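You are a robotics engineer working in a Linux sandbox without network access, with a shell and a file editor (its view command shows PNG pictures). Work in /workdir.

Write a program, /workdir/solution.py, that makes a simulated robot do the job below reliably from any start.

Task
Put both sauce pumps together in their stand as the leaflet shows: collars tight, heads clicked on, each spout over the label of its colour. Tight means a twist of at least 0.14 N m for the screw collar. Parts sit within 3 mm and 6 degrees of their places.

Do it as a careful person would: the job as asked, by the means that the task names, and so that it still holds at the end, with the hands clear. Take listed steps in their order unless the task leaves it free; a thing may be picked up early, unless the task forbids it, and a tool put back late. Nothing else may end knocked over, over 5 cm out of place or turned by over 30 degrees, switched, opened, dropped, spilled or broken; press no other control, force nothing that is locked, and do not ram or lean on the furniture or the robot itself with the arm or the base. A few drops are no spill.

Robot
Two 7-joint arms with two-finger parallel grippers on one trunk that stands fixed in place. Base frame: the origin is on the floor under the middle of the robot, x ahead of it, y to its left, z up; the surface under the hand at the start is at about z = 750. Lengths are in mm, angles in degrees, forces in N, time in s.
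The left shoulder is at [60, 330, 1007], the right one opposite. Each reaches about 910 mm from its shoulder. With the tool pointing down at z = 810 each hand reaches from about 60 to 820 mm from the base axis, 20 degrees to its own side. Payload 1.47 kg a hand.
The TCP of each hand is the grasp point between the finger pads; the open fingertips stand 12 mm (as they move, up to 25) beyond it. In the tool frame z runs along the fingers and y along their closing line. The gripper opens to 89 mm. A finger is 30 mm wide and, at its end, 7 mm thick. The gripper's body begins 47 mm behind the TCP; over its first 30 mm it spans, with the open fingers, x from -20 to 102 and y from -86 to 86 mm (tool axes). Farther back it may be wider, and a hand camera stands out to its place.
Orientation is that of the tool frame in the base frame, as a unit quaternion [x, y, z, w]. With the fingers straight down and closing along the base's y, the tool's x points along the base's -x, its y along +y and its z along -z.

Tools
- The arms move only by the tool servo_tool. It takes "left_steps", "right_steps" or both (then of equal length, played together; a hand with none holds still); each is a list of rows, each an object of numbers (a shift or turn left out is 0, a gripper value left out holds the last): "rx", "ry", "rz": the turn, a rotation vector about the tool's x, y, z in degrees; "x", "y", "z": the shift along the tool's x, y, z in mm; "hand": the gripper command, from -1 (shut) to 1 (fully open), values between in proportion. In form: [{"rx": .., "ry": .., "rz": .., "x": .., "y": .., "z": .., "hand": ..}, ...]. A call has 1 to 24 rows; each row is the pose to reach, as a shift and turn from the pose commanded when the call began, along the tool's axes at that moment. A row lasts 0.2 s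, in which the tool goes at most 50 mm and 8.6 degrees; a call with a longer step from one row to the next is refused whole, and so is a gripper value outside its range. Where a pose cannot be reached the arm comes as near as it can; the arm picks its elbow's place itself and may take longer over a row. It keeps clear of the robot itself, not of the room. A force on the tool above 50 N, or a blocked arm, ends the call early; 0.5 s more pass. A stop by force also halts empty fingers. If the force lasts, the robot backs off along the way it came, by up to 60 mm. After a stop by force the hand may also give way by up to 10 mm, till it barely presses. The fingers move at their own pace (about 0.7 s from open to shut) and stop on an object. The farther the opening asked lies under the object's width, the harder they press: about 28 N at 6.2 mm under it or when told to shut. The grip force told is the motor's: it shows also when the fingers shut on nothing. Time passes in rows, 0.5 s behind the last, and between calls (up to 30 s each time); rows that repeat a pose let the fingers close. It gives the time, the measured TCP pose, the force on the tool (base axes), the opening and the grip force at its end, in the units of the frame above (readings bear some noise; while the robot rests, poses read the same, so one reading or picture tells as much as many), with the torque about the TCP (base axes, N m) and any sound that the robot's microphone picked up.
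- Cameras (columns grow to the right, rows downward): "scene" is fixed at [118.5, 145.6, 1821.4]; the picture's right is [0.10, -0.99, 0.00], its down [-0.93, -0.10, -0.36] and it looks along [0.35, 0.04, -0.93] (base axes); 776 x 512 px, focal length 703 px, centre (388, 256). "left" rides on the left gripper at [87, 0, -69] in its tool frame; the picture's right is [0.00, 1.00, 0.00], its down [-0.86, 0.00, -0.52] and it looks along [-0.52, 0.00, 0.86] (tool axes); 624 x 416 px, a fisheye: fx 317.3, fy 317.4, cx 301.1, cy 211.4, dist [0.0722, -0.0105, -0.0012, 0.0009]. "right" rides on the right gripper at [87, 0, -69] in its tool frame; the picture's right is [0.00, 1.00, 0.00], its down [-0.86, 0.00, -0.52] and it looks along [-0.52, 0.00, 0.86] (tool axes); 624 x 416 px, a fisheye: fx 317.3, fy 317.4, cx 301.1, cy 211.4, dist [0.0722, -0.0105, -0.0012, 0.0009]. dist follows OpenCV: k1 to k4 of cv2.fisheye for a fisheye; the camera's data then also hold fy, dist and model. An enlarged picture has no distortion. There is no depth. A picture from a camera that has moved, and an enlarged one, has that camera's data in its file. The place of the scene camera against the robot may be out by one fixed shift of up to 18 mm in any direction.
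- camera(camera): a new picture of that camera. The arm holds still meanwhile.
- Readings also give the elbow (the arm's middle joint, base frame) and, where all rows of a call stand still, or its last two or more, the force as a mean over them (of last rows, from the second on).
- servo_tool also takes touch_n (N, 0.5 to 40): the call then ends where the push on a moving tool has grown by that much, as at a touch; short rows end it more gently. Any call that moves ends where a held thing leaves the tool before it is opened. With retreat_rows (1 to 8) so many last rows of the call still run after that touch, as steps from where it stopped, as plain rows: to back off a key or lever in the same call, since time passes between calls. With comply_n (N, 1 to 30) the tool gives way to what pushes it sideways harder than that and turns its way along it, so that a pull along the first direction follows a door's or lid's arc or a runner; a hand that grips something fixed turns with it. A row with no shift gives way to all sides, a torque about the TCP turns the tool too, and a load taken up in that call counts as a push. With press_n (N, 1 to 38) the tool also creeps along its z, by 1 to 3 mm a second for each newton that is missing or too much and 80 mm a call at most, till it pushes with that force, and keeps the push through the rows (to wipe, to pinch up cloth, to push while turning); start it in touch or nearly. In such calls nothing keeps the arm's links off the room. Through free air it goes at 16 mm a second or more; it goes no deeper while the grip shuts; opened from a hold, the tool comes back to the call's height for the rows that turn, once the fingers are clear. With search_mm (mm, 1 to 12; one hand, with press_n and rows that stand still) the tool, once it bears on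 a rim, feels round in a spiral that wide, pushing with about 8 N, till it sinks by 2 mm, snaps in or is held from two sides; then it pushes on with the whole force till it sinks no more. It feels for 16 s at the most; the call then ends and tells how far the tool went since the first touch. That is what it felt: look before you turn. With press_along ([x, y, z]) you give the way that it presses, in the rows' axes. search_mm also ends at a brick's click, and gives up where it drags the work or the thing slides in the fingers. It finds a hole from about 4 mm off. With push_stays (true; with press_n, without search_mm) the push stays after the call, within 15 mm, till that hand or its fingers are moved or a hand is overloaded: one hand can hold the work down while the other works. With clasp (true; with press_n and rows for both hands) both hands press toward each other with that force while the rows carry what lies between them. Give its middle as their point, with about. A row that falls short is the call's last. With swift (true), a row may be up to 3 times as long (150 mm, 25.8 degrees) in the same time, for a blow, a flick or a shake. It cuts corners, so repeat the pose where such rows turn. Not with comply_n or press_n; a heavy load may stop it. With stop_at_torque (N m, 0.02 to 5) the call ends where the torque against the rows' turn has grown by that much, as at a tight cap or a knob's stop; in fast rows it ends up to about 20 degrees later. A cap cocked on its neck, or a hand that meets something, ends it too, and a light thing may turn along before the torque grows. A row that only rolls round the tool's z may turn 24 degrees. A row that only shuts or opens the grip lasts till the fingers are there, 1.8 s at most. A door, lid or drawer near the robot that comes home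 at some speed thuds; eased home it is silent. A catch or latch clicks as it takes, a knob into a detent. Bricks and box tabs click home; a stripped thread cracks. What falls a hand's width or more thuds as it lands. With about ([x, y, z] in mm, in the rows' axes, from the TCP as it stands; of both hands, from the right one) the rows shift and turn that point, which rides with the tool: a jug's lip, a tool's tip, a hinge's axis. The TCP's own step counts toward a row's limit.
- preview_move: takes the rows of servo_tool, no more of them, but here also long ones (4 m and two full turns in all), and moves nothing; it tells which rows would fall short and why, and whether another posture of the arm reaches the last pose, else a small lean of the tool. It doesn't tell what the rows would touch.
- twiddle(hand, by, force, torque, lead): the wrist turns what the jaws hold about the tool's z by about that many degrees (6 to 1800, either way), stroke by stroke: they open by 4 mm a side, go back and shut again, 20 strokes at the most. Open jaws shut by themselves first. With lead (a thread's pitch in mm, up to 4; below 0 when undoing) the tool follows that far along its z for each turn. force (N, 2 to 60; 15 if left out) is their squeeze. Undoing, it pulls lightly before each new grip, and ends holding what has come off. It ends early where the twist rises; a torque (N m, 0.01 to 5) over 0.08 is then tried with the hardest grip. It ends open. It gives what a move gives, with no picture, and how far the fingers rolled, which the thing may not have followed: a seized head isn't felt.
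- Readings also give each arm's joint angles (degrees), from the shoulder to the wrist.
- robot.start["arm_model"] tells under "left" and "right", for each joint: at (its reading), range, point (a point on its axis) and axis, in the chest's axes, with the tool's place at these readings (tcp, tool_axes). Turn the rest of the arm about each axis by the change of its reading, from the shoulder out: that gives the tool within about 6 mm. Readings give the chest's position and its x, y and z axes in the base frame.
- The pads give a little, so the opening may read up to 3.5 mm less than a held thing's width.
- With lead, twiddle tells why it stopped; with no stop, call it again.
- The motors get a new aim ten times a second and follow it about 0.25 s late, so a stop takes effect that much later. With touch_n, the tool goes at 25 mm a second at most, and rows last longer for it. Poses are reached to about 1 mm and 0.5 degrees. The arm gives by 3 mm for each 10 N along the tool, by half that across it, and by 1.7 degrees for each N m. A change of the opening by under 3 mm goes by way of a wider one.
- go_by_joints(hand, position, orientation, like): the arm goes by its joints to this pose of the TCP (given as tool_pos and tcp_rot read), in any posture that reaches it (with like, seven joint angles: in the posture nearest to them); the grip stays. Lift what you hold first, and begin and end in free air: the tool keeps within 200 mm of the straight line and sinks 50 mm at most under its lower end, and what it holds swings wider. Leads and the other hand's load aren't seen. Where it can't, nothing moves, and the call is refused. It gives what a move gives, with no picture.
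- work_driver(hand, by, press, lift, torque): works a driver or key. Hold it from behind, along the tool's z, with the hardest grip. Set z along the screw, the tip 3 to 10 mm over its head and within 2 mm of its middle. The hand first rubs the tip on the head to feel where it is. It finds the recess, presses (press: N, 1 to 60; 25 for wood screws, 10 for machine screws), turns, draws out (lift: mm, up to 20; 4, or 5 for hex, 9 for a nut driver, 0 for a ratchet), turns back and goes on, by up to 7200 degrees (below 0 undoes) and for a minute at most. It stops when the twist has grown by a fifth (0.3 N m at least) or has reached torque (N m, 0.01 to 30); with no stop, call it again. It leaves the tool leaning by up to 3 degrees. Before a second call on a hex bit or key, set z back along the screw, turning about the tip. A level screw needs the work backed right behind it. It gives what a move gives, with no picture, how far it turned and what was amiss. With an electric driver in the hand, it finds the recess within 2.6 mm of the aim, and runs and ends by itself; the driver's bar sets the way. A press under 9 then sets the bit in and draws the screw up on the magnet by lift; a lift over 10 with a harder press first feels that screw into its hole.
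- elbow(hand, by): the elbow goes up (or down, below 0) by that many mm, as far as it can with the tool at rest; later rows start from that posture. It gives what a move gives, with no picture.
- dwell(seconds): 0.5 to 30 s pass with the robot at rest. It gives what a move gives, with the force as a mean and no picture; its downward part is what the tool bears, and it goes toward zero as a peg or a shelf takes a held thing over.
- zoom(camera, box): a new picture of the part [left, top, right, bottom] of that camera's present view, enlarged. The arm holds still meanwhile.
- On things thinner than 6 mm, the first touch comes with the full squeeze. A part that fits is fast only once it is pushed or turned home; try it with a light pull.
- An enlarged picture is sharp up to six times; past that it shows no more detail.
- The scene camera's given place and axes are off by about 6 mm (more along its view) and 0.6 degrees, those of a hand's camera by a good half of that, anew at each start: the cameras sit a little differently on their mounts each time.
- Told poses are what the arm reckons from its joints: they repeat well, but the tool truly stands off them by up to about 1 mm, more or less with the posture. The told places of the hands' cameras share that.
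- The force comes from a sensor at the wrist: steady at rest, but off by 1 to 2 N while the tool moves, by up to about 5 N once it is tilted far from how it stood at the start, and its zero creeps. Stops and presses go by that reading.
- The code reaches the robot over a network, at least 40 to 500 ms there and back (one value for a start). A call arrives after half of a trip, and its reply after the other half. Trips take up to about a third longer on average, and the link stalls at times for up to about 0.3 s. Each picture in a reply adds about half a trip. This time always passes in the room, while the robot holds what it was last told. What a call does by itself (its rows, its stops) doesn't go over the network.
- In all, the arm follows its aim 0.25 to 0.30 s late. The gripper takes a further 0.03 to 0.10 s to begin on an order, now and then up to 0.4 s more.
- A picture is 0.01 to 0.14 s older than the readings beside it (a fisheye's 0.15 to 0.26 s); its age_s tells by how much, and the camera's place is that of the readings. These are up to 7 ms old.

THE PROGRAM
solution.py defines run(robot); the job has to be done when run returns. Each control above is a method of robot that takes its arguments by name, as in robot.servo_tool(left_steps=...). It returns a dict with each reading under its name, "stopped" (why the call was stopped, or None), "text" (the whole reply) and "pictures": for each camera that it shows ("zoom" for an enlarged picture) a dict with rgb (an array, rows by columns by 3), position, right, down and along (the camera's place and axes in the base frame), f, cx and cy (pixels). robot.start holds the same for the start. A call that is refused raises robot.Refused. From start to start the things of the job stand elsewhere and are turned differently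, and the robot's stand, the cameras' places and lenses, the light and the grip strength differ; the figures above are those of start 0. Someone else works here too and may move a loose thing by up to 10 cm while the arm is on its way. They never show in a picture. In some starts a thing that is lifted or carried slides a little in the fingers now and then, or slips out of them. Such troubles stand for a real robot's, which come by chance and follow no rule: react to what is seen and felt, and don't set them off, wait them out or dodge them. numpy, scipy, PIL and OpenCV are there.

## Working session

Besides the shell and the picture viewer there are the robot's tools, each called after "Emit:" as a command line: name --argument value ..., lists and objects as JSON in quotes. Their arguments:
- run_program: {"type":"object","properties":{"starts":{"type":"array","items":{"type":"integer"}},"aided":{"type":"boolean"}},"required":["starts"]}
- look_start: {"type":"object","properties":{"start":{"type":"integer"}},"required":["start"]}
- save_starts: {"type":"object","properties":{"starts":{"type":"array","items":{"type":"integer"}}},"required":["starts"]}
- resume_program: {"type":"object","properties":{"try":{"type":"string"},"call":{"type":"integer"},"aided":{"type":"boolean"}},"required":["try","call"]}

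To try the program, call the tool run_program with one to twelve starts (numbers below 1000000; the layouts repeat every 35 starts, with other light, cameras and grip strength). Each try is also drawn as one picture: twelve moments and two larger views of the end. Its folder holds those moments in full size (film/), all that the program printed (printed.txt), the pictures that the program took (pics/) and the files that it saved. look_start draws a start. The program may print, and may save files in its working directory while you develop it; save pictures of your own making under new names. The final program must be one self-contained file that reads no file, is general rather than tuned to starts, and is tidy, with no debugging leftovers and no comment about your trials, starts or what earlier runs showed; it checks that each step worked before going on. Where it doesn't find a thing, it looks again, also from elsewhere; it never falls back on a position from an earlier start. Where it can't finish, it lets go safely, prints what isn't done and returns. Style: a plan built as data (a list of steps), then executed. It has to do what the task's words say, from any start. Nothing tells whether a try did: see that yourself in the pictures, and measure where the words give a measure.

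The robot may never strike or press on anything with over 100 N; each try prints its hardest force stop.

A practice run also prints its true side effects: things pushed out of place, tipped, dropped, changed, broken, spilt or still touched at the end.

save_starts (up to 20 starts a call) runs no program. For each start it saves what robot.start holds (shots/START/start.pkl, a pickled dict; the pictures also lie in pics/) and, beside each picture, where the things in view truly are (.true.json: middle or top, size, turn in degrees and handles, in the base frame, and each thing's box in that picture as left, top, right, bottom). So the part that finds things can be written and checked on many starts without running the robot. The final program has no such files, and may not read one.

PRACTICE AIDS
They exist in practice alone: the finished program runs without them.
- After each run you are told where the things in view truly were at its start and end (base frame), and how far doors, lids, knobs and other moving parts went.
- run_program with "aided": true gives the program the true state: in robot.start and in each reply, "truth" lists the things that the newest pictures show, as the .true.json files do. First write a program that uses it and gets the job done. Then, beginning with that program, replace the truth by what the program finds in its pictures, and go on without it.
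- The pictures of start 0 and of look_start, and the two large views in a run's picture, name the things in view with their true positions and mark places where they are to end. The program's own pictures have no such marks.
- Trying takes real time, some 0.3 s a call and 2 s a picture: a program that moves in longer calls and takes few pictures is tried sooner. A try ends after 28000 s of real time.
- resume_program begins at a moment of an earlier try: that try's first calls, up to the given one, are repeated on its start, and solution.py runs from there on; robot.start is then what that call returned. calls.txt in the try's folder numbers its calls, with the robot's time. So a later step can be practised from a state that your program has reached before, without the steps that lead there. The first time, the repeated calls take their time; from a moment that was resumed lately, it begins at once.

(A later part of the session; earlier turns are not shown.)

```bash
cd /workdir; cat src/i_scene.py src/j_plan.py
```

```text
# ---------------------------------------------------------------- the parts' places in a pump

@dataclass(frozen=True)
class Seat:
    """Where a part goes: into or onto its guide.  Heights count from the guide's rim."""

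    guide: str
    rim: float  # in the guide's frame
    depth: float  # how far the part's foot goes below the rim
    tips: float  # how low the fingertips may go
    tolerance: tuple = (3, 3, 2.5, 3, 3, 4)  # of the seated part's place and turn
    drop: float = 0.0  # how far above its place the part may be let go
    lean: float = 32.0  # how far the tool may lean
    lever: float = 60.0  # how far from the part's axis the fingers may be
    sight: float = 0.0  # how far off that axis the camera has to be to see the part's foot


SEATS = {
    "jar": Seat("stand", 48, 40, 2, lever=20, sight=24),
    "lid": Seat("jar", 88, 6, -2),
    "barrel": Seat("lid", 14, 88, 6, sight=20),
    "ball": Seat("barrel", 106, 104, 2.5, drop=110, lean=47),
    "spring": Seat("barrel", 106, 97, 2.5, drop=76, lean=47),
    "plunger": Seat("barrel", 106, 35, 2.5, (5, 5, 4, 9, 9, 90), drop=6, lean=47),
    "collar": Seat("barrel", 106, 4.5, -10, (2, 2, 3, 5, 5, 90)),
    "head": Seat("plunger", 68, 11.5, -24, (3, 3, 3, 5, 5, 180), lean=9, lever=20),
}
POCKETS = {"red": -46, "green": 46}
SUNK = ("ball", "spring")  # the parts that end out of sight in the barrel


def kind_for(name, colour):
    return KINDS.get(name) or KINDS[f"{colour} {name}"]


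# ---------------------------------------------------------------- what is on the table

def inside(outline, places):
    """How far places lie inside the convex hull of some points (below 0: outside)."""
    sides = spatial.ConvexHull(outline[:, :2]).equations
    return -(places[..., :2] @ sides[:, :2].T + sides[:, 2]).max(axis=-1)


def find_mats(views, area):
    """The corners of the pale blue mats in and round an area of the table."""
    corner, size = area.min(axis=0) - 280, tuple(int(v) + 560 for v in np.ptp(area, axis=0))
    table = cv2.fillConvexPoly(np.zeros(size[::-1], np.uint8), cv2.convexHull(np.int32(area - corner)), 1) > 0
    votes, voters = np.zeros((2, *size[::-1]), np.uint8)
    for lens in {view.lens for view in views}:
        own = [view for view in views if view.lens is lens]
        samples = np.vstack([view.flatten(view.shade, corner, size)[table & (view.flatten(view.clear, corner, size) > 0)][::9]
                             for view in own])
        if len(samples) < 100:
            continue
        marble = np.median(samples[samples[:, 1] <= np.percentile(samples[:, 1], 40)], axis=0)
        for view in own:
            r, g, b = np.moveaxis(SHADE * (cv2.blur(view.shade, (3, 3)) - np.float32(marble)), 2, 0)
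            pale = (g > 0.35) & (np.abs(g - r - 0.075) < 0.055) & (np.abs(b - r - 0.14) < 0.11)
            votes += view.flatten(pale * view.clear, corner, size, MAT)
            voters += view.flatten(view.clear, corner, size, MAT)
    mask = cv2.morphologyEx(np.uint8(votes > 0.45 * voters), cv2.MORPH_OPEN, np.ones((15, 15)))
    patches = cv2.findContours(mask, cv2.RETR_EXTERNAL, cv2.CHAIN_APPROX_SIMPLE)[0]
    boxes = [cv2.minAreaRect(patch) for patch in patches if cv2.contourArea(patch) > 15000]
    return [corner + cv2.boxPoints(box) for box in boxes if 160 < min(box[1]) and max(box[1]) < 330]


def pillars(points):
    """The points, and the space under them down to the mats."""
    drops = points[:, None] - 12.0 * np.arange(20)[:, None] * Z
    return np.unique(np.rint(drops[drops[..., 2] > MAT + 4] / 4), axis=0) * 4


CHEST = lattice(np.arange(60, 161, 20), np.arange(-460, 461, 20), np.arange(810, 1011, 40))


class Scene:
    """The stand with what is fitted in it, the loose parts, the mats and all other things."""

    def __init__(self):
        self.stand, self.pumps, self.loose = None, {"red": {}, "green": {}}, []
        self.clutter, self.mats, self.area = np.zeros((0, 3)), [], None

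    @property
    def fitted(self):
        return [part for pump in self.pumps.values() for part in pump.values()]

    @property
    def assembly(self):
        return [self.stand] + self.fitted if self.stand else []

    @property
    def parts(self):
        return self.assembly + self.loose

    def others(self, part):
        return [other for other in self.parts if other is not part]

    def missing(self):
        present = [part.kind for part in self.fitted + self.loose + [self.stand] if part]
        return {kind: kind.count - present.count(kind) for kind in KINDS.values() if kind.count > present.count(kind)}

    def obstacles(self, parts):
        return np.vstack([self.clutter, CHEST, *(part.skin for part in parts)])

    def decks(self):
        """The level tops of the stand and of the jars or lids in it, each as its corners and height."""
        tops = [self.stand] + [pump.get("lid") or pump.get("jar") for pump in self.pumps.values()]
        rims = {seat.guide: seat.rim for seat in SEATS.values()}
        return [(part.corners, part.frame[2, 3] + rims[part.kind.name]) for part in tops if part]

    def ground(self, places, margin=2.0):
        heights = np.full(places.shape[:-1], TABLE)
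        for outline, height in [(mat, MAT) for mat in self.mats] + self.decks():
            heights[inside(outline, places) > -margin] = height
        return heights

    def skyline(self, places, reach):
        """The height of the tallest thing within reach of some places."""
        points = np.vstack([self.clutter, *(part.corners for part in self.parts)])
        return points[spatial.KDTree(places[:, :2]).query(points[:, :2])[0] < reach, 2].max(initial=MAT)

    def place_stand(self, frame):
        """Put the stand there, with all that is in it."""
        if angle(frame[:3, 2], Z) < 1.5:
            frame = upright(*frame[:2, 3], TABLE if frame[2, 3] < (TABLE + MAT) / 2 else MAT, yaw_of(frame))
        self.stand = self.stand or Part(KINDS["stand"], frame)
        move = frame @ inverse(self.stand.frame)
        for part in self.assembly:
            part.frame = move @ part.frame

    def guides(self, name, colour):
        """The parts that show where a part has to go."""
        names = {"collar": ("barrel", "plunger"), "head": ("collar", "plunger")}.get(name, [SEATS[name].guide])
        return [self.pumps[colour].get(guide, self.stand) for guide in names]

    def mouth(self, name, colour):
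        """The frame on the rim that a part goes into, turned as the part is to be."""
        guide = self.pumps[colour].get(SEATS[name].guide, self.stand)
        mouth = guide.frame @ shift(POCKETS[colour] if guide is self.stand else 0, 0, SEATS[name].rim)
        if name == "head":
            return pose((self.stand.frame @ spin(Z, -90))[:3, :3], mouth[:3, 3])
        return aligned(mouth, self.stand.frame[:3, 2])

    def seat(self, name, colour):
        return self.mouth(name, colour) @ shift(z=-SEATS[name].depth)

    def open_seats(self):
        """A part in the first empty seat of each pump."""
        names = {colour: [name for name in SEATS if name not in pump] for colour, pump in self.pumps.items()}
        return [Part(kind_for(left[0], colour), self.seat(left[0], colour))
                for colour, left in names.items() if left and self.stand]

    def misfit(self, part, name, colour):
        """How far a part is shifted and turned from a seat."""
        offset = min(inverse(self.seat(name, colour)) @ part.frame @ part.kind.symmetries,
                     key=lambda offset: np.linalg.norm(turn_of(offset)))
        return np.array([*(carry(offset, part.shape.middle[2] * Z) - part.shape.middle[2] * Z), *turn_of(offset)])

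    def install(self, part, name, colour):
        """Take a loose part as fitted, at its seat's height."""
        part.frame = moved(part.frame, -self.misfit(part, name, colour)[2] * self.stand.frame[:3, 2])
        self.loose.remove(part)
        self.pumps[colour][name] = part

    def renew_clutter(self, cloud, concerned):
        """Take the points that belong to no part as the other things, in the area concerned."""
        for part in self.parts:
            cloud = cloud[~part.accounts_for(cloud)]
        self.clutter = np.vstack([self.clutter[~concerned(self.clutter)], pillars(cloud[concerned(cloud)])])

    def free_spots(self, part):
        """Level places to set a part down, each with the room round it."""
        low, high = self.area.min(axis=0), self.area.max(axis=0)
        spots = lattice(np.arange(low[0], high[0], 15), np.arange(low[1], high[1], 15), [0])
        size = np.linalg.norm(part.shape.corners[:, :2], axis=1).max()
        room = spatial.KDTree(self.obstacles(self.others(part))[:, :2]).query(spots[:, :2])[0] - size
        spots[:, 2] = self.ground(spots, size + 12)
        usable = (inside(self.area, spots) > 0) & (spots[:, 2] == self.ground(spots, -size - 6)) & (room > 10)
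        return spots[usable], room[usable]


# ---------------------------------------------------------------- choosing a grasp

OPENING = 14  # how much wider than a part the fingers stand as they come and go


def opened(width):
    return round(min(width + OPENING, OPEN_GAP))


class Room:
    """Distances from the space that the gripper sweeps as it comes in along its fingers, and maybe shuts them."""

    LOW, HIGH, CELL = np.array([-90, -120, -170]), np.array([146, 120, 60]), 2.0

    def __init__(self, gap, shutting=False):
        xs, ys, zs = (np.arange(a, b + 1, self.CELL) for a, b in zip(self.LOW, self.HIGH))
        between = Shape().block((-15, 15), (-gap / 2, gap / 2), (-40, finger_tip(gap)), False)
        solids = np.vstack([gripper_shape(gap).solids] + [between.solids] * shutting)
        offsets = np.einsum("skj,nj->nsk", solids, np.column_stack([lattice(xs, ys, [0]), np.ones(len(xs) * len(ys))]))
        slopes = np.where(np.abs(solids[..., 2]) < 1e-6, 1e-6, solids[..., 2])
        last = np.where(slopes > 0, -offsets / slopes, np.inf).min(axis=2)
        first = np.where(slopes < 0, -offsets / slopes, -np.inf).max(axis=2)
        front = np.where(first < last, last, -np.inf).max(axis=1).reshape(len(xs), len(ys), 1)
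        self.field = np.minimum(4 * self.CELL * ndimage.distance_transform_edt(zs > front), 255).astype(np.uint8)

    def distances(self, tools, points):
        """From each of the tool's poses to each point."""
        turns = (tools[:, :3, :3] / self.CELL).astype(np.float32)
        origins = np.einsum("ni,nij->nj", tools[:, :3, 3], turns) + self.LOW / self.CELL - 0.5
        cells = (points.astype(np.float32) @ turns - origins[:, None].astype(np.float32)).astype(np.int32)
        return self.field.ravel()[np.ravel_multi_index(np.moveaxis(cells, -1, 0), self.field.shape, mode="clip")] / np.float32(4)

    def crowding(self, tools, points):
        """A cost that grows as the gripper nears the points."""
        batches = (self.distances(tools[k:k + 100], points) for k in range(0, len(tools), 100))
        return np.concatenate([3 * np.log1p((np.exp(-gaps / 3) + 3 * (gaps == 0)).sum(axis=1)) for gaps in batches])


room_for = functools.lru_cache(maxsize=16)(Room)


@functools.lru_cache(maxsize=None)
def grasps_of(kind):
    """The tool's poses in a part's frame that leave the part room, with the widths gripped and costs."""
    found = []
    skin = kind.shape.skin[::1 + len(kind.shape.skin) // 900]
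    for hold in kind.holds:
        ways = np.array([hold.frame @ tool_pose((0, 0, 0), side, pitch)
                         for side in hold.sides for pitch in hold.pitches])
        for (rank, depth), aside in itertools.product(enumerate(hold.depths), (0, -6, 6, -11, 11)):
            tools = ways @ shift(aside, 0, depth - finger_tip(hold.width))
            for gap in (opened(hold.width + 4 - OPENING), opened(hold.width)):
                tools = tools[room_for(gap).distances(tools, skin).min(axis=1, initial=9) > 0]
            found += [(tool, hold.width, hold.cost + 0.5 * rank + aside ** 2 / 80) for tool in tools]
    return tuple(map(np.array, zip(*found)))


def fingertips(widths):
    """The corners of the fingertips in the tool's frame, for each width gripped."""
    corners = {width: lattice((-15, 0, 15), (-width / 2 - 14, -width / 2, width / 2, width / 2 + 14), [finger_tip(width)])
               for width in set(widths)}
    return np.array([corners[width] for width in widths])


def squared(part):
    """The part's frame, turned about a round part's axis so that its y is level."""
    if not part.kind.round or abs(part.frame[2, 2]) > 0.995:
        return part.frame
    return part.frame @ spin(Z, math.degrees(math.atan2(part.frame[2, 1], part.frame[2, 0])))


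@dataclass
class Goal:
    """Where a part may be taken, and on what terms."""

    frames: np.ndarray
    costs: np.ndarray
    floors: np.ndarray  # the least heights of the fingertips
    obstacles: np.ndarray
    lean: float
    drop: float = 0.0
    lever: float = np.inf
    sight: float = 0.0


@dataclass
class Move:
    cost: float
    hand: Hand
    part: Part
    tool: np.ndarray  # where the part is gripped
    width: float
    target: np.ndarray  # where the part is to go


STEEPEST = 58.0
HOVER = 115.0


def posture_costs(hand, tools, lean):
    """A first, cheap rating of the tool's poses."""
    tilt = np.degrees(np.arccos(np.clip(-tools[..., 2, 2], -1, 1)))
    stretch = hand.stretch(tools)
    outward = unit((tools[..., :3, 3] - hand.chain.shoulder) * (1, 1, 0))
    facing = np.sum(outward * tools[..., :3, 0], axis=-1)
    costs = (tilt / 30) ** 2 + np.maximum(0, stretch - 680) / 25 + np.maximum(0, 330 - stretch) / 50 + 0.3 * facing ** 2
    return np.where((tilt <= lean) & (stretch <= REACH), costs, np.inf)


def access_costs(scene, hand, tools, widths, obstacles, back):
    """The cost of reaching poses among the obstacles, coming from `back` behind them."""
    joints, reached = hand.chain.solve(tools)
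    reached &= hand.chain.solve(tools @ shift(z=-back), joints, rounds=10)[1]
    costs = np.where(reached, np.maximum(0, np.abs(joints[:, 6]) - 140) / 20, np.inf)
    links = hand.chain.forward(joints)[1][:, 3:6]
    arm = np.linspace(links[:, 0], links[:, 2], 5)[2:]
    costs += np.maximum(0, 90 - spatial.KDTree(obstacles).query(arm)[0].min(axis=0)) / 3
    near = obstacles[spatial.KDTree(tools[:, :3, 3]).query(obstacles, distance_upper_bound=240)[0] < 240]
    for width in set(widths[reached]):
        these, gap = reached & (widths == width), opened(width)
        costs[these] += room_for(gap, True).crowding(tools[these], near)
        corners = gripper_shape(gap).corners
        corners = corners[corners[:, 2] < -20] @ tools[these, :3, :3].transpose(0, 2, 1) + tools[these, None, :3, 3]
        costs[these] += np.where((corners[..., 2] - scene.ground(corners)).min(axis=1) < 5, np.inf, 0)
    return costs


def choose(scene, hands, part, goal, failed=()):
    """The best way to take a part to a goal, or None; grasps like those that have failed rate worse."""
    grasps, widths, grasp_costs = grasps_of(part.kind)
    picks = squared(part) @ grasps
    tips = fingertips(widths)
    soles = tips @ picks[:, :3, :3].transpose(0, 2, 1) + picks[:, None, :3, 3]
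    lift = (soles[..., 2] - scene.ground(soles)).min(axis=1)
    grasp_costs = np.where(lift > 0.3, grasp_costs + np.maximum(0, 2 - lift), np.inf) + (picks[:, 2, 1] / 0.25) ** 2
    for tool in failed:
        alike = np.linalg.norm(picks[:, :3, 3] - tool[:3, 3], axis=1) < 15
        grasp_costs = grasp_costs + 4 * alike * (np.einsum("nij,ij->n", picks[:, :3, :3], tool[:3, :3]) > 2.7)
    obstacles, best = scene.obstacles(scene.others(part)), None
    for hand in hands:
        first = grasp_costs + posture_costs(hand, picks, STEEPEST)
        usable = np.flatnonzero(np.isfinite(first))
        bounds = first[usable] + best_deliveries(hand, goal, grasps[usable], tips[usable])
        order = np.argsort(bounds)[:np.isfinite(bounds).sum()]
        for start in range(0, len(order), 160):
            batch = order[start:start + 160]
            if best and (bounds[batch[0]] > best.cost - 0.5 or start > 800):
                break
            numbers = usable[batch]
            access = access_costs(scene, hand, picks[numbers], widths[numbers], obstacles, HOVER)
            keep = np.argsort(access + bounds[batch])[:20]
            numbers, taken = numbers[keep], first[numbers[keep]] + access[keep]
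            tools, costs = deliveries(hand, goal, grasps[numbers], tips[numbers])
            costs += taken[:, None]
            pairs = np.array([(i, j) for i, row in enumerate(costs) for j in np.argsort(row)[:24] if np.isfinite(row[j])])
            if len(pairs):
                i, j = pairs.T
                totals = costs[i, j] + access_costs(scene, hand, tools[i, j], widths[numbers[i]], goal.obstacles, 40)
                k = totals.argmin()
                if totals[k] < (best.cost if best else np.inf):
                    best = Move(totals[k], hand, part, picks[numbers[i[k]]], widths[numbers[i[k]]], goal.frames[j[k]])
    return best


def deliveries(hand, goal, grasps, tips):
    """The tool's pose and its cheap rating for each grasp at each of the goal's frames."""
    tools = goal.frames[None] @ grasps[:, None]
    lowest = (tools[..., 2, :3] @ tips.transpose(0, 2, 1)).min(axis=2) + tools[..., 2, 3]
    rise = np.maximum(0, goal.floors - lowest)
    tools[..., 2, 3] += rise
    lever = np.linalg.norm(np.einsum("nij,nj->ni", grasps[:, :2, :3], tips.mean(axis=1)) + grasps[:, :2, 3], axis=1)
    allowed = (rise <= goal.drop + 0.3) & (lever[:, None] <= goal.lever)
    blind = np.maximum(0, goal.sight - np.degrees(np.arccos(unit((grasps @ MOUNT)[:, :3, 3])[:, 2:]))) / 4
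    return tools, np.where(allowed, goal.costs + rise / 30 + blind, np.inf) + posture_costs(hand, tools, goal.lean)


def best_deliveries(hand, goal, grasps, tips):
    return np.concatenate([deliveries(hand, goal, grasps[k:k + 200], tips[k:k + 200])[1].min(axis=1, initial=np.inf)
                           for k in range(0, len(grasps) + 1, 200)])


# ---------------------------------------------------------------- the way to a seat

REGRASP = 3.0  # the cost of setting a part down and taking it again


def seat_goal(scene, part, name, colour):
    seat, mouth = SEATS[name], scene.mouth(name, colour)
    frames = scene.seat(name, colour) @ part.kind.symmetries
    own = [scene.stand, *scene.pumps[colour].values()]
    skin = np.vstack([other.skin for other in own])
    obstacles = scene.obstacles([other for other in scene.others(part) if other not in own])
    obstacles = np.vstack([obstacles, skin[np.linalg.norm(skin[:, :2] - mouth[:2, 3], axis=1) > 58]])
    floors = np.full(len(frames), mouth[2, 3] + seat.tips)
    return Goal(frames, np.zeros(len(frames)), floors, obstacles, seat.lean, seat.drop, seat.lever, seat.sight)


def roomy_spots(scene, hands, part, onward):
    """A few free places to set a part down, with their costs."""
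    spots, room = scene.free_spots(part)
    costs = REGRASP + 60 / room + np.linalg.norm(spots - part.middle, axis=1) / 600
    handy = np.min([np.abs(np.linalg.norm((spots - hand.chain.shoulder)[:, :2], axis=1) - 500).clip(150) / 15
                    + onward[hand].min() for hand in hands], axis=0)
    chosen = []
    for k in np.argsort(costs + handy):
        if len(chosen) < 8 and all(np.linalg.norm(spots[k] - spots[other]) > 70 for other in chosen):
            chosen.append(k)
    return spots[chosen], costs[chosen]


def resting_goal(scene, hands, part, rests, onward):
    """Free places to set a part down, rated by the way on from there; `onward` rates each hand's grasps."""
    grasps, widths, grasp_costs = grasps_of(part.kind)
    spots, costs = roomy_spots(scene, hands, part, onward)
    places = np.array([upright(*spot, yaw) for spot in spots for yaw in range(0, 360, 30)]).reshape(-1, 4, 4)
    obstacles, frames, ratings = scene.obstacles(scene.others(part)), [], []
    for rest in rests:
        way, tipping = part.kind.resting(rest), angle(rest[:3, 2], Z) * (rest[2, 2] > 0.7)
        picks = (aligned(way) if tipping else way) @ grasps
        soles = np.einsum("nj,nkj->nk", picks[:, 2, :3], fingertips(widths)).min(axis=1) + picks[:, 2, 3]
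        apt = np.flatnonzero((picks[:, 2, 2] < -0.5) & (np.abs(picks[:, 2, 1]) < 0.2) & (soles > 0.3))
        rating = np.full(len(places), np.inf)
        for hand in hands if len(apt) else ():
            tools = places[:, None] @ picks[apt]
            rough = posture_costs(hand, tools, STEEPEST) + (onward[hand] + grasp_costs)[apt]
            i, j = np.repeat(np.arange(len(places)), 3), np.resize(np.argsort(rough, axis=1)[:, :3], 3 * len(places))
            i, j = i[np.isfinite(rough[i, j])], j[np.isfinite(rough[i, j])]
            if len(i):
                np.minimum.at(rating, i, rough[i, j] + access_costs(scene, hand, tools[i, j], widths[apt[j]], obstacles, 40))
        rolls = turns(Z, *np.arange(0, 360, max(part.kind.period, 90))) if rest[2, 2] < 0.999 else LEVEL
        for roll, flip in itertools.product(rolls, LEVEL + part.kind.flips[:1]):
            frames.append(places @ way @ roll @ flip)
            ratings.append(np.repeat(costs, 12) + tipping / 8 + rating)
    frames = np.concatenate(frames)
    return Goal(frames, np.concatenate(ratings), scene.ground(frames[:, :3, 3]) + 1, obstacles, STEEPEST)


def next_move(scene, hands, part, name, colour, failed):
    """The best move toward the part's seat, and whether it ends there."""
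    grasps, widths, _ = grasps_of(part.kind)
    goal = seat_goal(scene, part, name, colour)
    direct = best = choose(scene, hands, part, goal, failed)
    if direct and direct.cost < 2 * REGRASP:
        return direct, True
    onward = {hand: best_deliveries(hand, goal, grasps, fingertips(widths)) for hand in hands}
    lean = np.degrees(np.arccos(np.clip(-grasps[:, 2, 2], -1, 1)))
    detour = np.where(lean <= STEEPEST, 2 * REGRASP + (lean / 30) ** 2, np.inf)
    roundabout = {hand: np.minimum(onward[hand], detour) for hand in hands}
    for rests, costs in ((LEVEL, onward), (part.kind.tipped, onward), (part.kind.halfway, roundabout)):
        if rests and (not best or best.cost > 2 * REGRASP):
            move = choose(scene, hands, part, resting_goal(scene, hands, part, rests, costs), failed)
            best = move if move and (not best or move.cost < best.cost) else best
    return best, best is direct
```

```bash
cd /workdir; sed -n 1,260p src/k_skills.py
```

```text
# ---------------------------------------------------------------- moving about and looking

def anywhere(places):
    return np.ones(places.shape[:-1], bool)


class Worker:
    """The robot with what it knows of the scene."""

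    def __init__(self, robot):
        self.robot, self.scene = robot, Scene()
        self.hands = [Hand(robot, "left"), Hand(robot, "right")]
        self.chance = np.random.default_rng(1)

    def travel(self, hand, target):
        """Bring the tool to a pose over the top of everything, with the other arm out of the way."""
        for other in self.hands:
            if other is not hand and not other.parked:
                self.park(other)
        self.cross(hand, target)

    def cross(self, hand, target):
        hand.parked = False
        joints = hand.chain.solve(target)[0][0]
        floor = self.scene.skyline(hand.arc(joints, 30)[:, :3, 3], 130) + (25 if hand.load else 60)
        start, end = hand.above(hand.pose, floor), hand.above(target, floor)
        if hand.miss(start) > 3:
            hand.glide(start)
        joints = hand.chain.solve(end, joints)[0][0]
        if hand.load or not hand.jump(end, joints):
            hand.follow([hand.above(tool, floor) for tool in hand.arc(joints, 30)])
        if hand.miss(target) > 3:
            hand.glide(target)
        if hand.miss(target) > 15:
            raise Trouble(f"the {hand.side} arm fell short of its aim")

    def park(self, hand):
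        side = 55 * hand.outward
        self.cross(hand, tool_pose(hand.chain.shoulder + 330 * heading(side) + 110 * Z, side - 90 * hand.outward))
        hand.parked = True

    def take_post(self, hand, tools):
        """Go to the first of some poses that the arm reaches well, to look from there; tells whether there is one."""
        reached = hand.chain.solve(np.array(tools))[1]
        reached &= [hand.bearing(carry(tool, -330 * Z))[1] > 230 for tool in tools]
        if reached.any():
            tool = tools[reached.argmax()]
            self.travel(hand, hand.above(tool, self.scene.skyline(tool[None, :3, 3], 130) + 30))
            if hand.gap > 5:
                hand.grip(0)
        return reached.any()

    @property
    def sighted(self):
        """The hands whose cameras' true places are known."""
        return [hand for hand in self.hands if hand.lens.known] or self.hands

    def hands_for(self, place):
        """The hands, the handier one for a place first."""
        return sorted(self.sighted, key=lambda hand: max(520, hand.bearing(place)[1]) + 100 * hand.parked)

    def view_from(self, eyes):
        """Wide pictures downward from near these places."""
        hands = self.hands if self.scene.area is None else self.sighted
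        views, nearest = [], [min(hands, key=lambda hand: hand.bearing(eye)[1]) for eye in eyes]
        for hand in sorted(hands, key=lambda hand: hand.parked):
            waiting = [eye for eye, other in zip(eyes, nearest) if other is hand]
            while waiting:
                eye = waiting.pop(np.linalg.norm(np.array(waiting) - hand.pose[:3, 3], axis=1).argmin())
                side, way = 1 if len(views) // 2 % 2 else -1, hand.bearing(eye)[0]
                tools = [camera_pose(eye - back * heading(way), way + side * turn, pitch) for back in (0, 50, 100)
                         for turn, pitch in ((60, 25), (90, 20), (120, 15), (40, 25), (20, 30), (0, 40))]
                if self.take_post(hand, tools):
                    views.append(hand.zoom((0, -0.2), 0.8))
        return views

    def close_ups(self, points):
        """Enlarged pictures of some points, from either side."""
        views, centre = [], points.mean(axis=0)
        hand = self.hands_for(centre)[0]
        for side in (-1, 1):
            tools = [tool_pose((0, 0, 0), hand.bearing(centre)[0] + side * turn, pitch)
                     for turn, pitch in ((70, 0), (110, 0), (140, -10), (40, 15), (150, -20), (15, 35))]
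            if self.take_post(hand, [moved(tool, centre - carry(tool @ MOUNT, (0, -30, 290))) for tool in tools]):
                views.append(hand.look_at(points, 30))
        return views

    def survey(self):
        """Look over the whole table: first near the robot, then round the parts found, then beyond them."""
        grid = np.array([(320 + 165 * i, 190 * (j + i % 2 / 2), 0) for i in range(-2, 5) for j in range(-5, 7)])
        grid += self.chance.uniform(-22, 22, grid.shape) * (1, 1, 0)
        distance = np.min([np.linalg.norm((grid - hand.chain.shoulder)[:, :2], axis=1) for hand in self.hands], axis=0)
        scene, views, unseen = self.scene, [], (distance > 240) & (distance < 900)
        area = scene.area
        for margin, height in ((0, 1130), (100, 1130), (230, 1190))[area is not None:]:
            if area is None:
                wanted = (grid[:, 0] > 250) & (distance < 470 + margin) & (np.abs(grid[:, 1] - 50) < 600)
            else:
                wanted = inside(area, grid) > -margin
            views += self.view_from(grid[wanted & unseen] + height * Z)
            unseen &= ~wanted
            if scene.area is None and margin <= 100:
                calibrate(views)
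                scene.stand, scene.loose = None, []
            self.take_in(views, rough=margin == 0)
            if scene.area is None and len(scene.parts) > 2:
                area = np.vstack([part.corners[:, :2] for part in scene.parts])
            if margin and not scene.missing():
                break
        if not scene.stand:
            raise Trouble("the stand was not found")
        if scene.area is None:
            scene.area, scene.mats = area, find_mats(views, area)

    def look_round(self, place):
        """Look again at all that lies near a place."""
        first = self.chance.uniform(0, 72)
        views = self.view_from([place * (1, 1, 0) + 115 * heading(first + 72 * k) + 1090 * Z for k in range(5)])
        if len(views) > 2:
            self.take_in(views, lambda places: np.linalg.norm(places[..., :2] - place[:2], axis=-1) < 190)

    def take_in(self, views, concerned=anywhere, rough=False):
        """Bring the scene up to date from wide pictures, and look closer at what they leave in doubt."""
        scene, volume = self.scene, Volume(views)
        scene.renew_clutter(volume.cloud, concerned)
        self.find_stand(volume, views, concerned)
        hints = []
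        for part in [part for part in scene.loose if concerned(part.middle) and len(views_of(part.middle, views)) > 2]:
            scene.loose.remove(part)
            seen = identify(part.kind, part.frame, views_of(part.middle, views), scene.parts)
            unmoved = seen.belief > 0.8 and np.linalg.norm(seen.middle - part.middle) < 4 and abs(seen.tilt - part.tilt) < 15
            (scene.loose if unmoved else hints).append(seen)
        hints += [examine(part.kind, part.frame, views_of(part.middle, views), (2, 2, 3, 2, 2, 3), scene.parts)
                  for part in scene.open_seats() if part.kind in scene.missing() and part.kind.name not in SUNK]
        settled = scene.area is not None
        searches = [(("likely",), ()), (("unlikely",), ())][:2 - rough]
        if settled:
            searches += [(("likely", "unlikely"), deck[::-1]) for deck in scene.decks()] + [(("tumbled",), ())]
        for number, (ways, where) in enumerate(searches):
            for kind, count in scene.missing().items():
                groups = [rests for way in ways for rests in getattr(kind, way) if kind is not KINDS["stand"]]
                hints += candidates(volume, views, kind, groups, count, scene.parts, *where)
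            self.accept(hints, views, SEEN if rough else np.inf if settled or number else PLAIN)
            hints = []
        scene.renew_clutter(volume.cloud, concerned)

    def find_stand(self, volume, views, concerned):
        scene, kind, seen = self.scene, KINDS["stand"], []
        if scene.stand:
            near = views_of(scene.stand.middle, views)
            if len(near) < 3 or not concerned(scene.stand.middle):
                return
            seen = [identify(kind, scene.stand.frame, near, scene.fitted)]
        if not seen or seen[0].belief < SEEN:
            seen += candidates(volume, views, kind, kind.likely, 1, [])
        best = max(seen, key=by_merit, default=None)
        if best and best.belief >= SEEN:
            scene.place_stand(best.frame)

    def accept(self, hints, views, plain):
        """Take the best of some possible parts into the scene, as far as their kinds are missing."""
        scene, refuted = self.scene, []
        for part in sorted(hints, key=by_merit, reverse=True):
            alike = [other for other in refuted if other.kind is part.kind]
            if not part.possible or part.kind not in scene.missing() or any(map(part.overlaps, scene.parts + alike)):
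                continue
            if part.belief >= plain:
                scene.loose.append(part)
            elif plain > SEEN and len(alike) < 2:
                seen = scrutinise(part, self.close_ups(part.corners), scene.parts)
                afar = examine(part.kind, seen.frame, views_of(seen.middle, views), (1, 1, 1.5, 1, 1, 1), scene.parts, 4)
                real = seen.possible and seen.belief >= NEAR and afar.belief >= 0.9 * min(1, part.belief)
                scene.loose.append(seen) if real and not any(map(seen.overlaps, scene.parts)) else refuted.append(part)

    def refit(self, part, views, slack, anchor=None, blockers=None):
        """The part as the views show it: near where it is thought to be, or else farther off."""
        blockers = self.scene.others(part) if blockers is None else blockers
        near = examine(part.kind, part.frame, views, slack, blockers, 4, anchor)
        rivals = [examine(part.kind, part.frame, views, 2.5 * np.array(slack), blockers, 10, anchor)]
        rivals += [examine(part.kind, near.frame @ twin, views, slack, blockers, 4, anchor) for twin in part.kind.twins[:2]]
        return max([near] + rivals, key=lambda seen: seen.belief * (1.1 if seen is near else 1))

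    def track(self, part, views):
        """Correct a loose part's pose; gives the move by which it was out."""
        seen = self.refit(part, views, (1.5, 1.5, 1.5, 2, 2, 2))
        if seen.belief < NEAR or belief_in(seen.kind, seen.frame, views[-1:], self.scene.others(part)) < SEEN:
            self.scene.loose.remove(part)
            raise Trouble(f"the {part.kind.name} is not where it was thought to be", part.middle)
        move, part.frame = part.kind.displacement(part.frame, seen.frame), seen.frame
        return move

    def track_load(self, hand, view):
        """Correct the load's pose in the fingers, where it may have slid or swung."""
        kind, closing, slack = hand.load.kind, hand.pose[:3, 1], (1.5, 0.4, 1.2, 1, 3, 2)
        anchor = hand.pose @ shift(z=finger_tip(hand.gap) - 6)
        seen = self.refit(Part(kind, hand.held), [view], slack, anchor, ())
        slides = [moved(anchor @ spin(Y, swing) @ inverse(anchor) @ hand.held, -drop * unit(Z - closing[2] * closing))
                  for drop in (0, 6, 12, 18, 24) for swing in (-30, -15, 0, 15, 30)]
        slid = max((examine(kind, frame, [view], (2.5, 0.4, 2.5, 1, 6, 2), (), 8, anchor) for frame in slides),
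                   key=lambda part: part.belief)
        if slid.belief > 1.2 * seen.belief:
            seen = self.refit(slid, [view], slack, anchor, ())
        if seen.belief < SEEN:
            raise Trouble(f"the {kind.name} does not lie in the fingers as it should")
        hand.load.frame = inverse(hand.pose) @ seen.frame

    def track_fitted(self, part, views):
        """Correct the pose of the stand or of a part in it, and take the rest along; gives the part's move."""
        scene, top = self.scene, part.shape.corners[:, 2].max()
        if part.kind.name == "plunger":
            part.frame = next(scene.seat("plunger", colour) for colour, pump in scene.pumps.items() if part in pump.values())
            seen = self.refit(part, views, (0.4, 0.4, 0.6, 1.5, 1.5, 1), aligned(part.frame) @ shift(z=6))
        else:
            sway = 2 if "head" in part.kind.name else 0.3
            seen = self.refit(part, views, (1.5, 1.5, 0.6, sway, sway, 1), aligned(part.frame) @ shift(z=top))
        if seen.belief < SEEN:
            raise Trouble(f"the {part.kind.name} is not where it was thought to be", scene.stand.middle)
        move = part.kind.displacement(part.frame, seen.frame)
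        if part is scene.stand:
            scene.place_stand(seen.frame)
            return move
        if part.kind.name != "plunger":
            scene.place_stand(moved(scene.stand.frame, (seen.frame - part.frame)[:3, 3] * (1, 1, 0)))
        part.frame = seen.frame
        return move


# ---------------------------------------------------------------- handling the parts

TOUCH = 4.0
FEELING = [(0, 0, 0), (1.2, 0, 0), (-1.2, 0, 0), (0, 1.1, 2), (0, -1.1, -2), (2.4, 0, -3), (-2.4, 0, 3)]
MOST_GRASPS = 6
TWIST = 0.25  # N m
THREAD = 7.0  # how far a collar sinks till it is tight


def tool_for(hand, frame):
    """The tool's pose that brings the load to a pose."""
    nominal = frame @ hand.load.grasp
    return hand.load.kind.displacement(nominal @ hand.load.frame, frame) @ nominal


def lowest_tip(hand, tool):
    return carry(tool, fingertips([hand.load.width])[0])[:, 2].min()


class Fitter(Worker):
    """The robot's skills with the pumps' parts."""

    def __init__(self, robot):
        super().__init__(robot)
        self.failed = []  # grasps that did not work

    def close_in(self, hand, part, tool, width, track):
        """Come in round a part with open fingers, looking on the way.

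        A part that all but fills the opening is entered at a slant, the finger at its open end first.
        """
```

```bash
cd /workdir; sed -n 260,503p src/k_skills.py; cat src/l_main.py
```

```text
        """
        views, pivot = [], shift(z=finger_tip(width) - SNUG_DEPTH)
        slant = 18 * np.sign(tool[:3, 1] @ part.frame[:3, 2]) * (width + 4 > OPEN_GAP)
        entry = pivot @ spin(X, slant) @ inverse(pivot)
        self.travel(hand, hand.above(tool @ entry @ shift(z=-HOVER), TABLE + 125))
        hand.grip(width + OPENING + 8)
        for back in (HOVER, 40):
            aim = hand.above(tool @ entry @ shift(z=-back), TABLE)
            if views and hand.glide(aim, 10, touch_n=TOUCH)["stopped"]:
                raise Trouble(f"something is in the way of the {part.kind.name}", part.middle)
            views.append(hand.look_at(part.corners, 12))
            tool = track(part, views) @ tool
        soles = carry(tool, fingertips([width])[0])
        tool = moved(tool, np.clip(1.2 - (soles[:, 2] - self.scene.ground(soles)).min(), 0, 2) * Z)
        hand.grip(width + OPENING)
        before = tool @ entry @ shift(z=-30)
        hand.follow(straight(hand.pose, before, 5) + straight(before, tool @ entry, 4) + straight(tool @ entry, tool, 4, 2),
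                    touch_n=TOUCH)
        if hand.miss(tool) > 4:
            raise Trouble(f"the fingers did not get round the {part.kind.name}", part.middle)
        return tool

    def pinch(self, hand, part, width):
        hand.grip(0)
        if not -4.5 < hand.gap - width < 3.5:
            raise Trouble(f"the fingers did not close well on the {part.kind.name}", part.middle)

    def draw_back(self, hand, width):
        """Open the fingers and take them away."""
        hand.grip(width + OPENING)
        hand.glide(hand.above(hand.pose @ shift(z=-70), TABLE), 15)

    def pick(self, move):
        hand, part = move.hand, move.part
        grasp = inverse(squared(part)) @ move.tool
        self.failed.append(move.tool)
        tool = self.close_in(hand, part, move.tool, move.width, self.track)
        self.pinch(hand, part, move.width)
        gripped = hand.pose
        hand.glide(moved(gripped, 6 * Z), 3)
        if np.linalg.norm(hand.force - hand.tare) > part.kind.weight + 1.7:
            hand.glide(gripped, 3)
            raise Trouble(f"something else comes along with the {part.kind.name}", part.middle)
        self.scene.loose.remove(part)
        self.failed.pop()
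        centred = shift(y=-(inverse(gripped) @ tool)[1, 3]) @ inverse(gripped) @ part.frame
        hand.load = Load(part.kind, centred, grasp=grasp, width=move.width, origin=squared(part))
        hand.glide(moved(hand.pose, 20 * Z), 8)

    def let_go(self, hand):
        """Give up the load; gives the part, where it was let go."""
        part, width, hand.load = Part(hand.load.kind, hand.held), hand.load.width, None
        self.scene.loose.append(part)
        self.draw_back(hand, width)
        return part

    def set_down(self, hand, frame):
        """Set the load down on the table."""
        self.travel(hand, tool_for(hand, moved(frame, 25 * Z)))
        view = hand.look_at(carry(hand.held, hand.load.shape.corners), 10)
        with contextlib.suppress(Trouble):
            self.track_load(hand, view)
        hand.glide(tool_for(hand, moved(frame, 8 * Z)), 5, touch_n=TOUCH)
        hand.glide(tool_for(hand, moved(frame, -6 * Z)), 1.5, touch_n=3)
        return self.let_go(hand)

    def line_up(self, hand, name, colour, tool_at, entry):
        """Bring the load over its seat, and see how both truly stand."""
        scene, views, guides = self.scene, [], self.scene.guides(name, colour)
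        self.travel(hand, hand.above(tool_at(entry - 45), scene.skyline(guides[0].middle[None], 120) + 20))
        for depth in (None, entry - 9):
            if depth and hand.glide(tool_at(depth), 10, touch_n=TOUCH)["stopped"]:
                raise Trouble(f"something is in the way of the {name}", scene.stand.middle)
            rim = carry(scene.mouth(name, colour), hand.load.shape.corners * (1, 1, 0))
            view = hand.look_at(np.vstack([carry(hand.held, hand.load.shape.corners), rim]), 14)
            views.append(view.behind(hand.load))
            self.track_load(hand, view)
            for guide in guides:
                with contextlib.suppress(*[Trouble] * (guide.kind.name == "collar")):
                    self.track_fitted(guide, views)

    def insert(self, hand, name, colour, target):
        """Take the load to its seat and let it go there."""
        scene, seat = self.scene, SEATS[name]
        variant = inverse(scene.seat(name, colour)) @ target
        stem = scene.pumps[colour]["plunger"] if name == "collar" else None
        entry = SEATS["plunger"].depth - SEATS["head"].rim if stem else 0

        def tool_at(depth, trial=(0, 0, 0)):
            mouth = scene.mouth(name, colour)
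            aside = trial[0] * np.cross(hand.pose[:3, 1], -Z) + trial[1] * hand.pose[:3, 1]
            if stem:
                aside += (scene.mouth("head", colour) - mouth)[:3, 3] * np.clip((-depth - 4) / 10, 0, 1)
            return tool_for(hand, moved(mouth @ shift(z=-depth) @ spin(Z, trial[2]) @ variant, aside * (1, 1, 0)))

        def depth_now():
            return -(inverse(scene.mouth(name, colour)) @ hand.held @ inverse(variant))[2, 3]

        for _ in range(2):
            self.line_up(hand, name, colour, tool_at, entry)
            room = lowest_tip(hand, tool_at(0)) - scene.mouth(name, colour)[2, 3] - seat.tips
            if room < seat.depth - seat.drop - 5:
                raise Trouble(f"the {name} sits too deep in the fingers")
            last = room if seat.drop and room < seat.depth + 3 else seat.depth + 3
            enough, start = min(last, seat.depth) - 3, min(entry, last) - 4
            for trial in FEELING:
                hand.glide(tool_at(start, trial), 5)
                depths = [start]
                while depths[-1] < last:
                    slow = depths[-1] < entry + 8 or depths[-1] > last - 12 or stem
                    depths.append(min(last, depths[-1] + (2 if slow else 5)))
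                hand.follow([tool_at(depth, trial) for depth in depths], touch_n=TOUCH)
                if (name == "head" and depth_now() > 2.5 and self.click(hand)) or depth_now() >= enough:
                    return self.let_go(hand)
                start = max(depth_now() - 3, entry - 4) if name != "head" else -4
            if depth_now() >= 20:
                return self.let_go(hand)
        raise Trouble(f"the {name} did not go in")

    def click(self, hand):
        """Press the head in the fingers down on its stem; tells whether it was heard to click."""
        down = -self.scene.stand.frame[:3, 2]
        for force in (14, 22, 30):
            text = hand.glide(moved(hand.pose, 34 * down), 1.5, touch_n=force)["text"]
            if "snap" in text or "click" in text:
                return True
        return False

    def bore_is_blue(self, colour):
        """Look straight down a barrel: its wall mirrors the ball, unless the spring is in between."""
        scene = self.scene
        eye = carry(scene.mouth("ball", colour), 165 * Z)
        for hand in self.hands_for(eye):
            ways = (60, 20), (-60, 20), (100, 15), (-100, 15), (30, 25), (0, 25), (0, 35)
            if self.take_post(hand, [camera_pose(eye, hand.bearing(eye)[0] + turn, pitch) for turn, pitch in ways]):
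                view = hand.look_at(carry(scene.mouth("ball", colour), 20 * circle(8)))
                self.track_fitted(scene.pumps[colour]["barrel"], [view])
                rings = carry(scene.mouth("ball", colour), np.array([7.8 * circle(48), 12.3 * circle(48)]))
                wall, rim = np.log(np.median(view.colours(rings), axis=1) + 5)
                return (wall - rim) @ (-1, 0, 1) > 0.45
        raise Trouble("the barrel cannot be looked into")

    def is_seated(self, name, colour):
        """Whether a part is in this seat; one that is not accounted for may have gone down the barrel."""
        scene, kind = self.scene, kind_for(name, colour)
        if name in scene.pumps[colour]:
            return True
        if name in SUNK and kind in scene.missing() and self.bore_is_blue(colour) == (name == "ball"):
            scene.loose.append(Part(kind, scene.seat(name, colour)))
        for part in (part for part in scene.loose if part.kind is kind):
            if (np.abs(scene.misfit(part, name, colour)) <= SEATS[name].tolerance).all():
                scene.install(part, name, colour)
                return True
        return False

    def fit_part(self, name, colour):
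        """Find a part and put it in its seat, taking it anew on the way where that is needed."""
        scene, kind = self.scene, kind_for(name, colour)
        for _ in range(MOST_GRASPS):
            if self.is_seated(name, colour):
                return
            options = [next_move(scene, self.sighted, part, name, colour, self.failed)
                       for part in scene.loose if part.kind is kind]
            options = [option for option in options if option[0]]
            if not options:
                raise Lost(f"no {kind.name} is in sight that can be taken")
            move, final = min(options, key=lambda option: option[0].cost)
            self.pick(move)
            part = self.insert(move.hand, name, colour, move.target) if final else self.set_down(move.hand, move.target)
            if final and name in SUNK:
                scene.loose.remove(part)
            elif final and name == "head":
                scene.install(part, name, colour)
            else:
                if final and name == "plunger":
                    part.frame = scene.seat(name, colour)
                elif not final and 3 < part.tilt < 45:
                    part.frame = aligned(move.target)
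                    part.frame[2, 3] = scene.ground(move.target[None, :3, 3])[0]
                self.track(part, [move.hand.look_at(part.corners, 12)])
        raise Trouble(f"the {name} would not stay in its seat")

    def reach_round(self, part, height, width, yaws):
        """Put the fingers of the handier hand round a fitted part, as straight from above as it reaches; gives that hand."""
        centre = aligned(part.frame, self.scene.stand.frame[:3, 2]) @ shift(z=height + 6)
        options = []
        for hand, lean in itertools.product(self.sighted, range(5)):
            tip = pose(None, centre[:3, 3])
            tilted = tip @ spin(heading(hand.bearing(centre[:3, 3])[0] - 90), lean) @ inverse(tip) @ centre
            tools = np.array([tilted @ tool_pose((0, 0, finger_tip(width) - 6), yaw) for yaw in yaws])
            joints, reached = hand.chain.solve(tools @ shift(z=-10))
            options += [(100 * lean + hand.stretch(tool) / 10 + abs(q[6]) / 2, hand, tool)
                        for q, tool in zip(joints[reached], tools[reached])]
        if not options:
            raise Trouble(f"the {part.kind.name} is out of reach")
        _, hand, tool = min(options, key=lambda option: option[0])
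        hand.glide(aligned(self.close_in(hand, part, tool, width, self.track_fitted), tool[:3, 2]))
        return hand

    def tighten(self, colour):
        """Screw a collar down till it is tight; one that binds on the way is undone, to be put on anew."""
        self.fit_part("collar", colour)
        scene, collar = self.scene, self.scene.pumps[colour]["collar"]
        hand, rolled = self.reach_round(collar, 4, 37.2, ALL_ROUND), 0.0
        for _ in range(3):
            reply = hand.checked(self.robot.twiddle(hand=hand.side, by=720, force=20, torque=TWIST, lead=2), True)
            rolled += reply["fingers rolled"]
            if reply["stopped"]:
                break
        sunk = min(rolled / 180, THREAD + scene.misfit(collar, "collar", colour)[2])
        collar.frame = collar.frame @ shift(z=-sunk)
        self.draw_back(hand, 37.2)
        views = [hand.look_at(collar.corners, 16)]
        with contextlib.suppress(Trouble):
            self.track_fitted(scene.pumps[colour]["barrel"], views)
            self.track_fitted(collar, views)
        low = scene.misfit(collar, "collar", colour)[2] < 2 - THREAD
        if low and "torque" in (reply["stopped"] or ""):
            return
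        if not low:
            hand = self.reach_round(collar, 4, 37.2, ALL_ROUND)
            hand.checked(self.robot.twiddle(hand=hand.side, by=-min(rolled + 180, 1260), force=40, lead=-2), True)
            self.draw_back(hand, 37.2)
            collar.frame = scene.seat("collar", colour)
        raise Trouble("the collar did not go down tight")

    def aim_spout(self, colour):
        """See how a head sits, and turn it till it is level with its spout over the label."""
        scene, head = self.scene, self.scene.pumps[colour]["head"]
        for allowed in (2.5, 3.5, 4.5, 5.5):
            views = self.close_ups(np.vstack([scene.stand.corners, head.corners]))
            for part in (scene.stand, head):
                self.track_fitted(part, views)
            error = scene.misfit(head, "head", colour)[3:]
            if np.linalg.norm(error * (0.7, 0.7, 1)) < allowed:
                return
            hand = self.reach_round(head, 11, 32.9, (0, 180))
            self.pinch(hand, head, 32.9)
            cap = head.frame @ shift(z=21)
            move = pose(scene.seat("head", colour)[:3, :3], cap[:3, 3]) @ inverse(cap)
            hand.glide(move @ hand.pose, touch_n=10)
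            head.frame = move @ head.frame
            self.draw_back(hand, 32.9)
        raise Trouble("the spout would not stay over its label")


# ---------------------------------------------------------------- the plan

@dataclass(frozen=True)
class Step:
    words: str
    skill: object
    arguments: tuple = ()


def make_plan():
    """The leaflet's steps in their order, each done for both pumps."""
    plan = [Step("find the stand and the parts", Fitter.survey)]
    for name, colour in itertools.product(SEATS, POCKETS):
        plan.append(Step(f"fit the {name} of the {colour} pump", Fitter.fit_part, (name, colour)))
        if name == "collar":
            plan.append(Step(f"tighten the collar of the {colour} pump", Fitter.tighten, (colour,)))
    return plan + [Step(f"see that the {colour} spout is over its label", Fitter.aim_spout, (colour,)) for colour in POCKETS]


ATTEMPTS, SEARCHES = 8, 3


def free_hands(fitter):
    """Put back what is held, and draw the open fingers away."""
    for hand in (hand for hand in fitter.hands if not hand.parked):
        if hand.load:
            fitter.set_down(hand, hand.load.origin)
        elif hand.pose[2, 3] < TABLE + 230:
            fitter.draw_back(hand, hand.gap)


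def carry_out(fitter, step):
    """Do a step, looking again after each trouble; tells whether it is done."""
    troubles, places = [], []
    while len(troubles) < ATTEMPTS and sum(isinstance(trouble, Lost) for trouble in troubles) <= SEARCHES:
        try:
            if troubles:
                free_hands(fitter)
            while places:
                fitter.look_round(places.pop())
            if troubles and isinstance(troubles[-1], Lost):
                fitter.survey()
            step.skill(fitter, *step.arguments)
            return True
        except (Trouble, fitter.robot.Refused) as trouble:
            print(f"While trying to {step.words}: {trouble}.")
            troubles.append(trouble)
            if getattr(trouble, "place", None) is not None:
                places.append(trouble.place)
    return False


def run(robot):
    fitter, plan = Fitter(robot), make_plan()
    while plan and carry_out(fitter, plan[0]):
        plan.pop(0)
    with contextlib.suppress(Trouble, robot.Refused):
        free_hands(fitter)
        for hand in sorted(fitter.hands, key=lambda hand: hand.parked):
            fitter.park(hand)
    print("Not done: " + "; ".join(step.words for step in plan) if plan else "Both pumps are put together.")
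```

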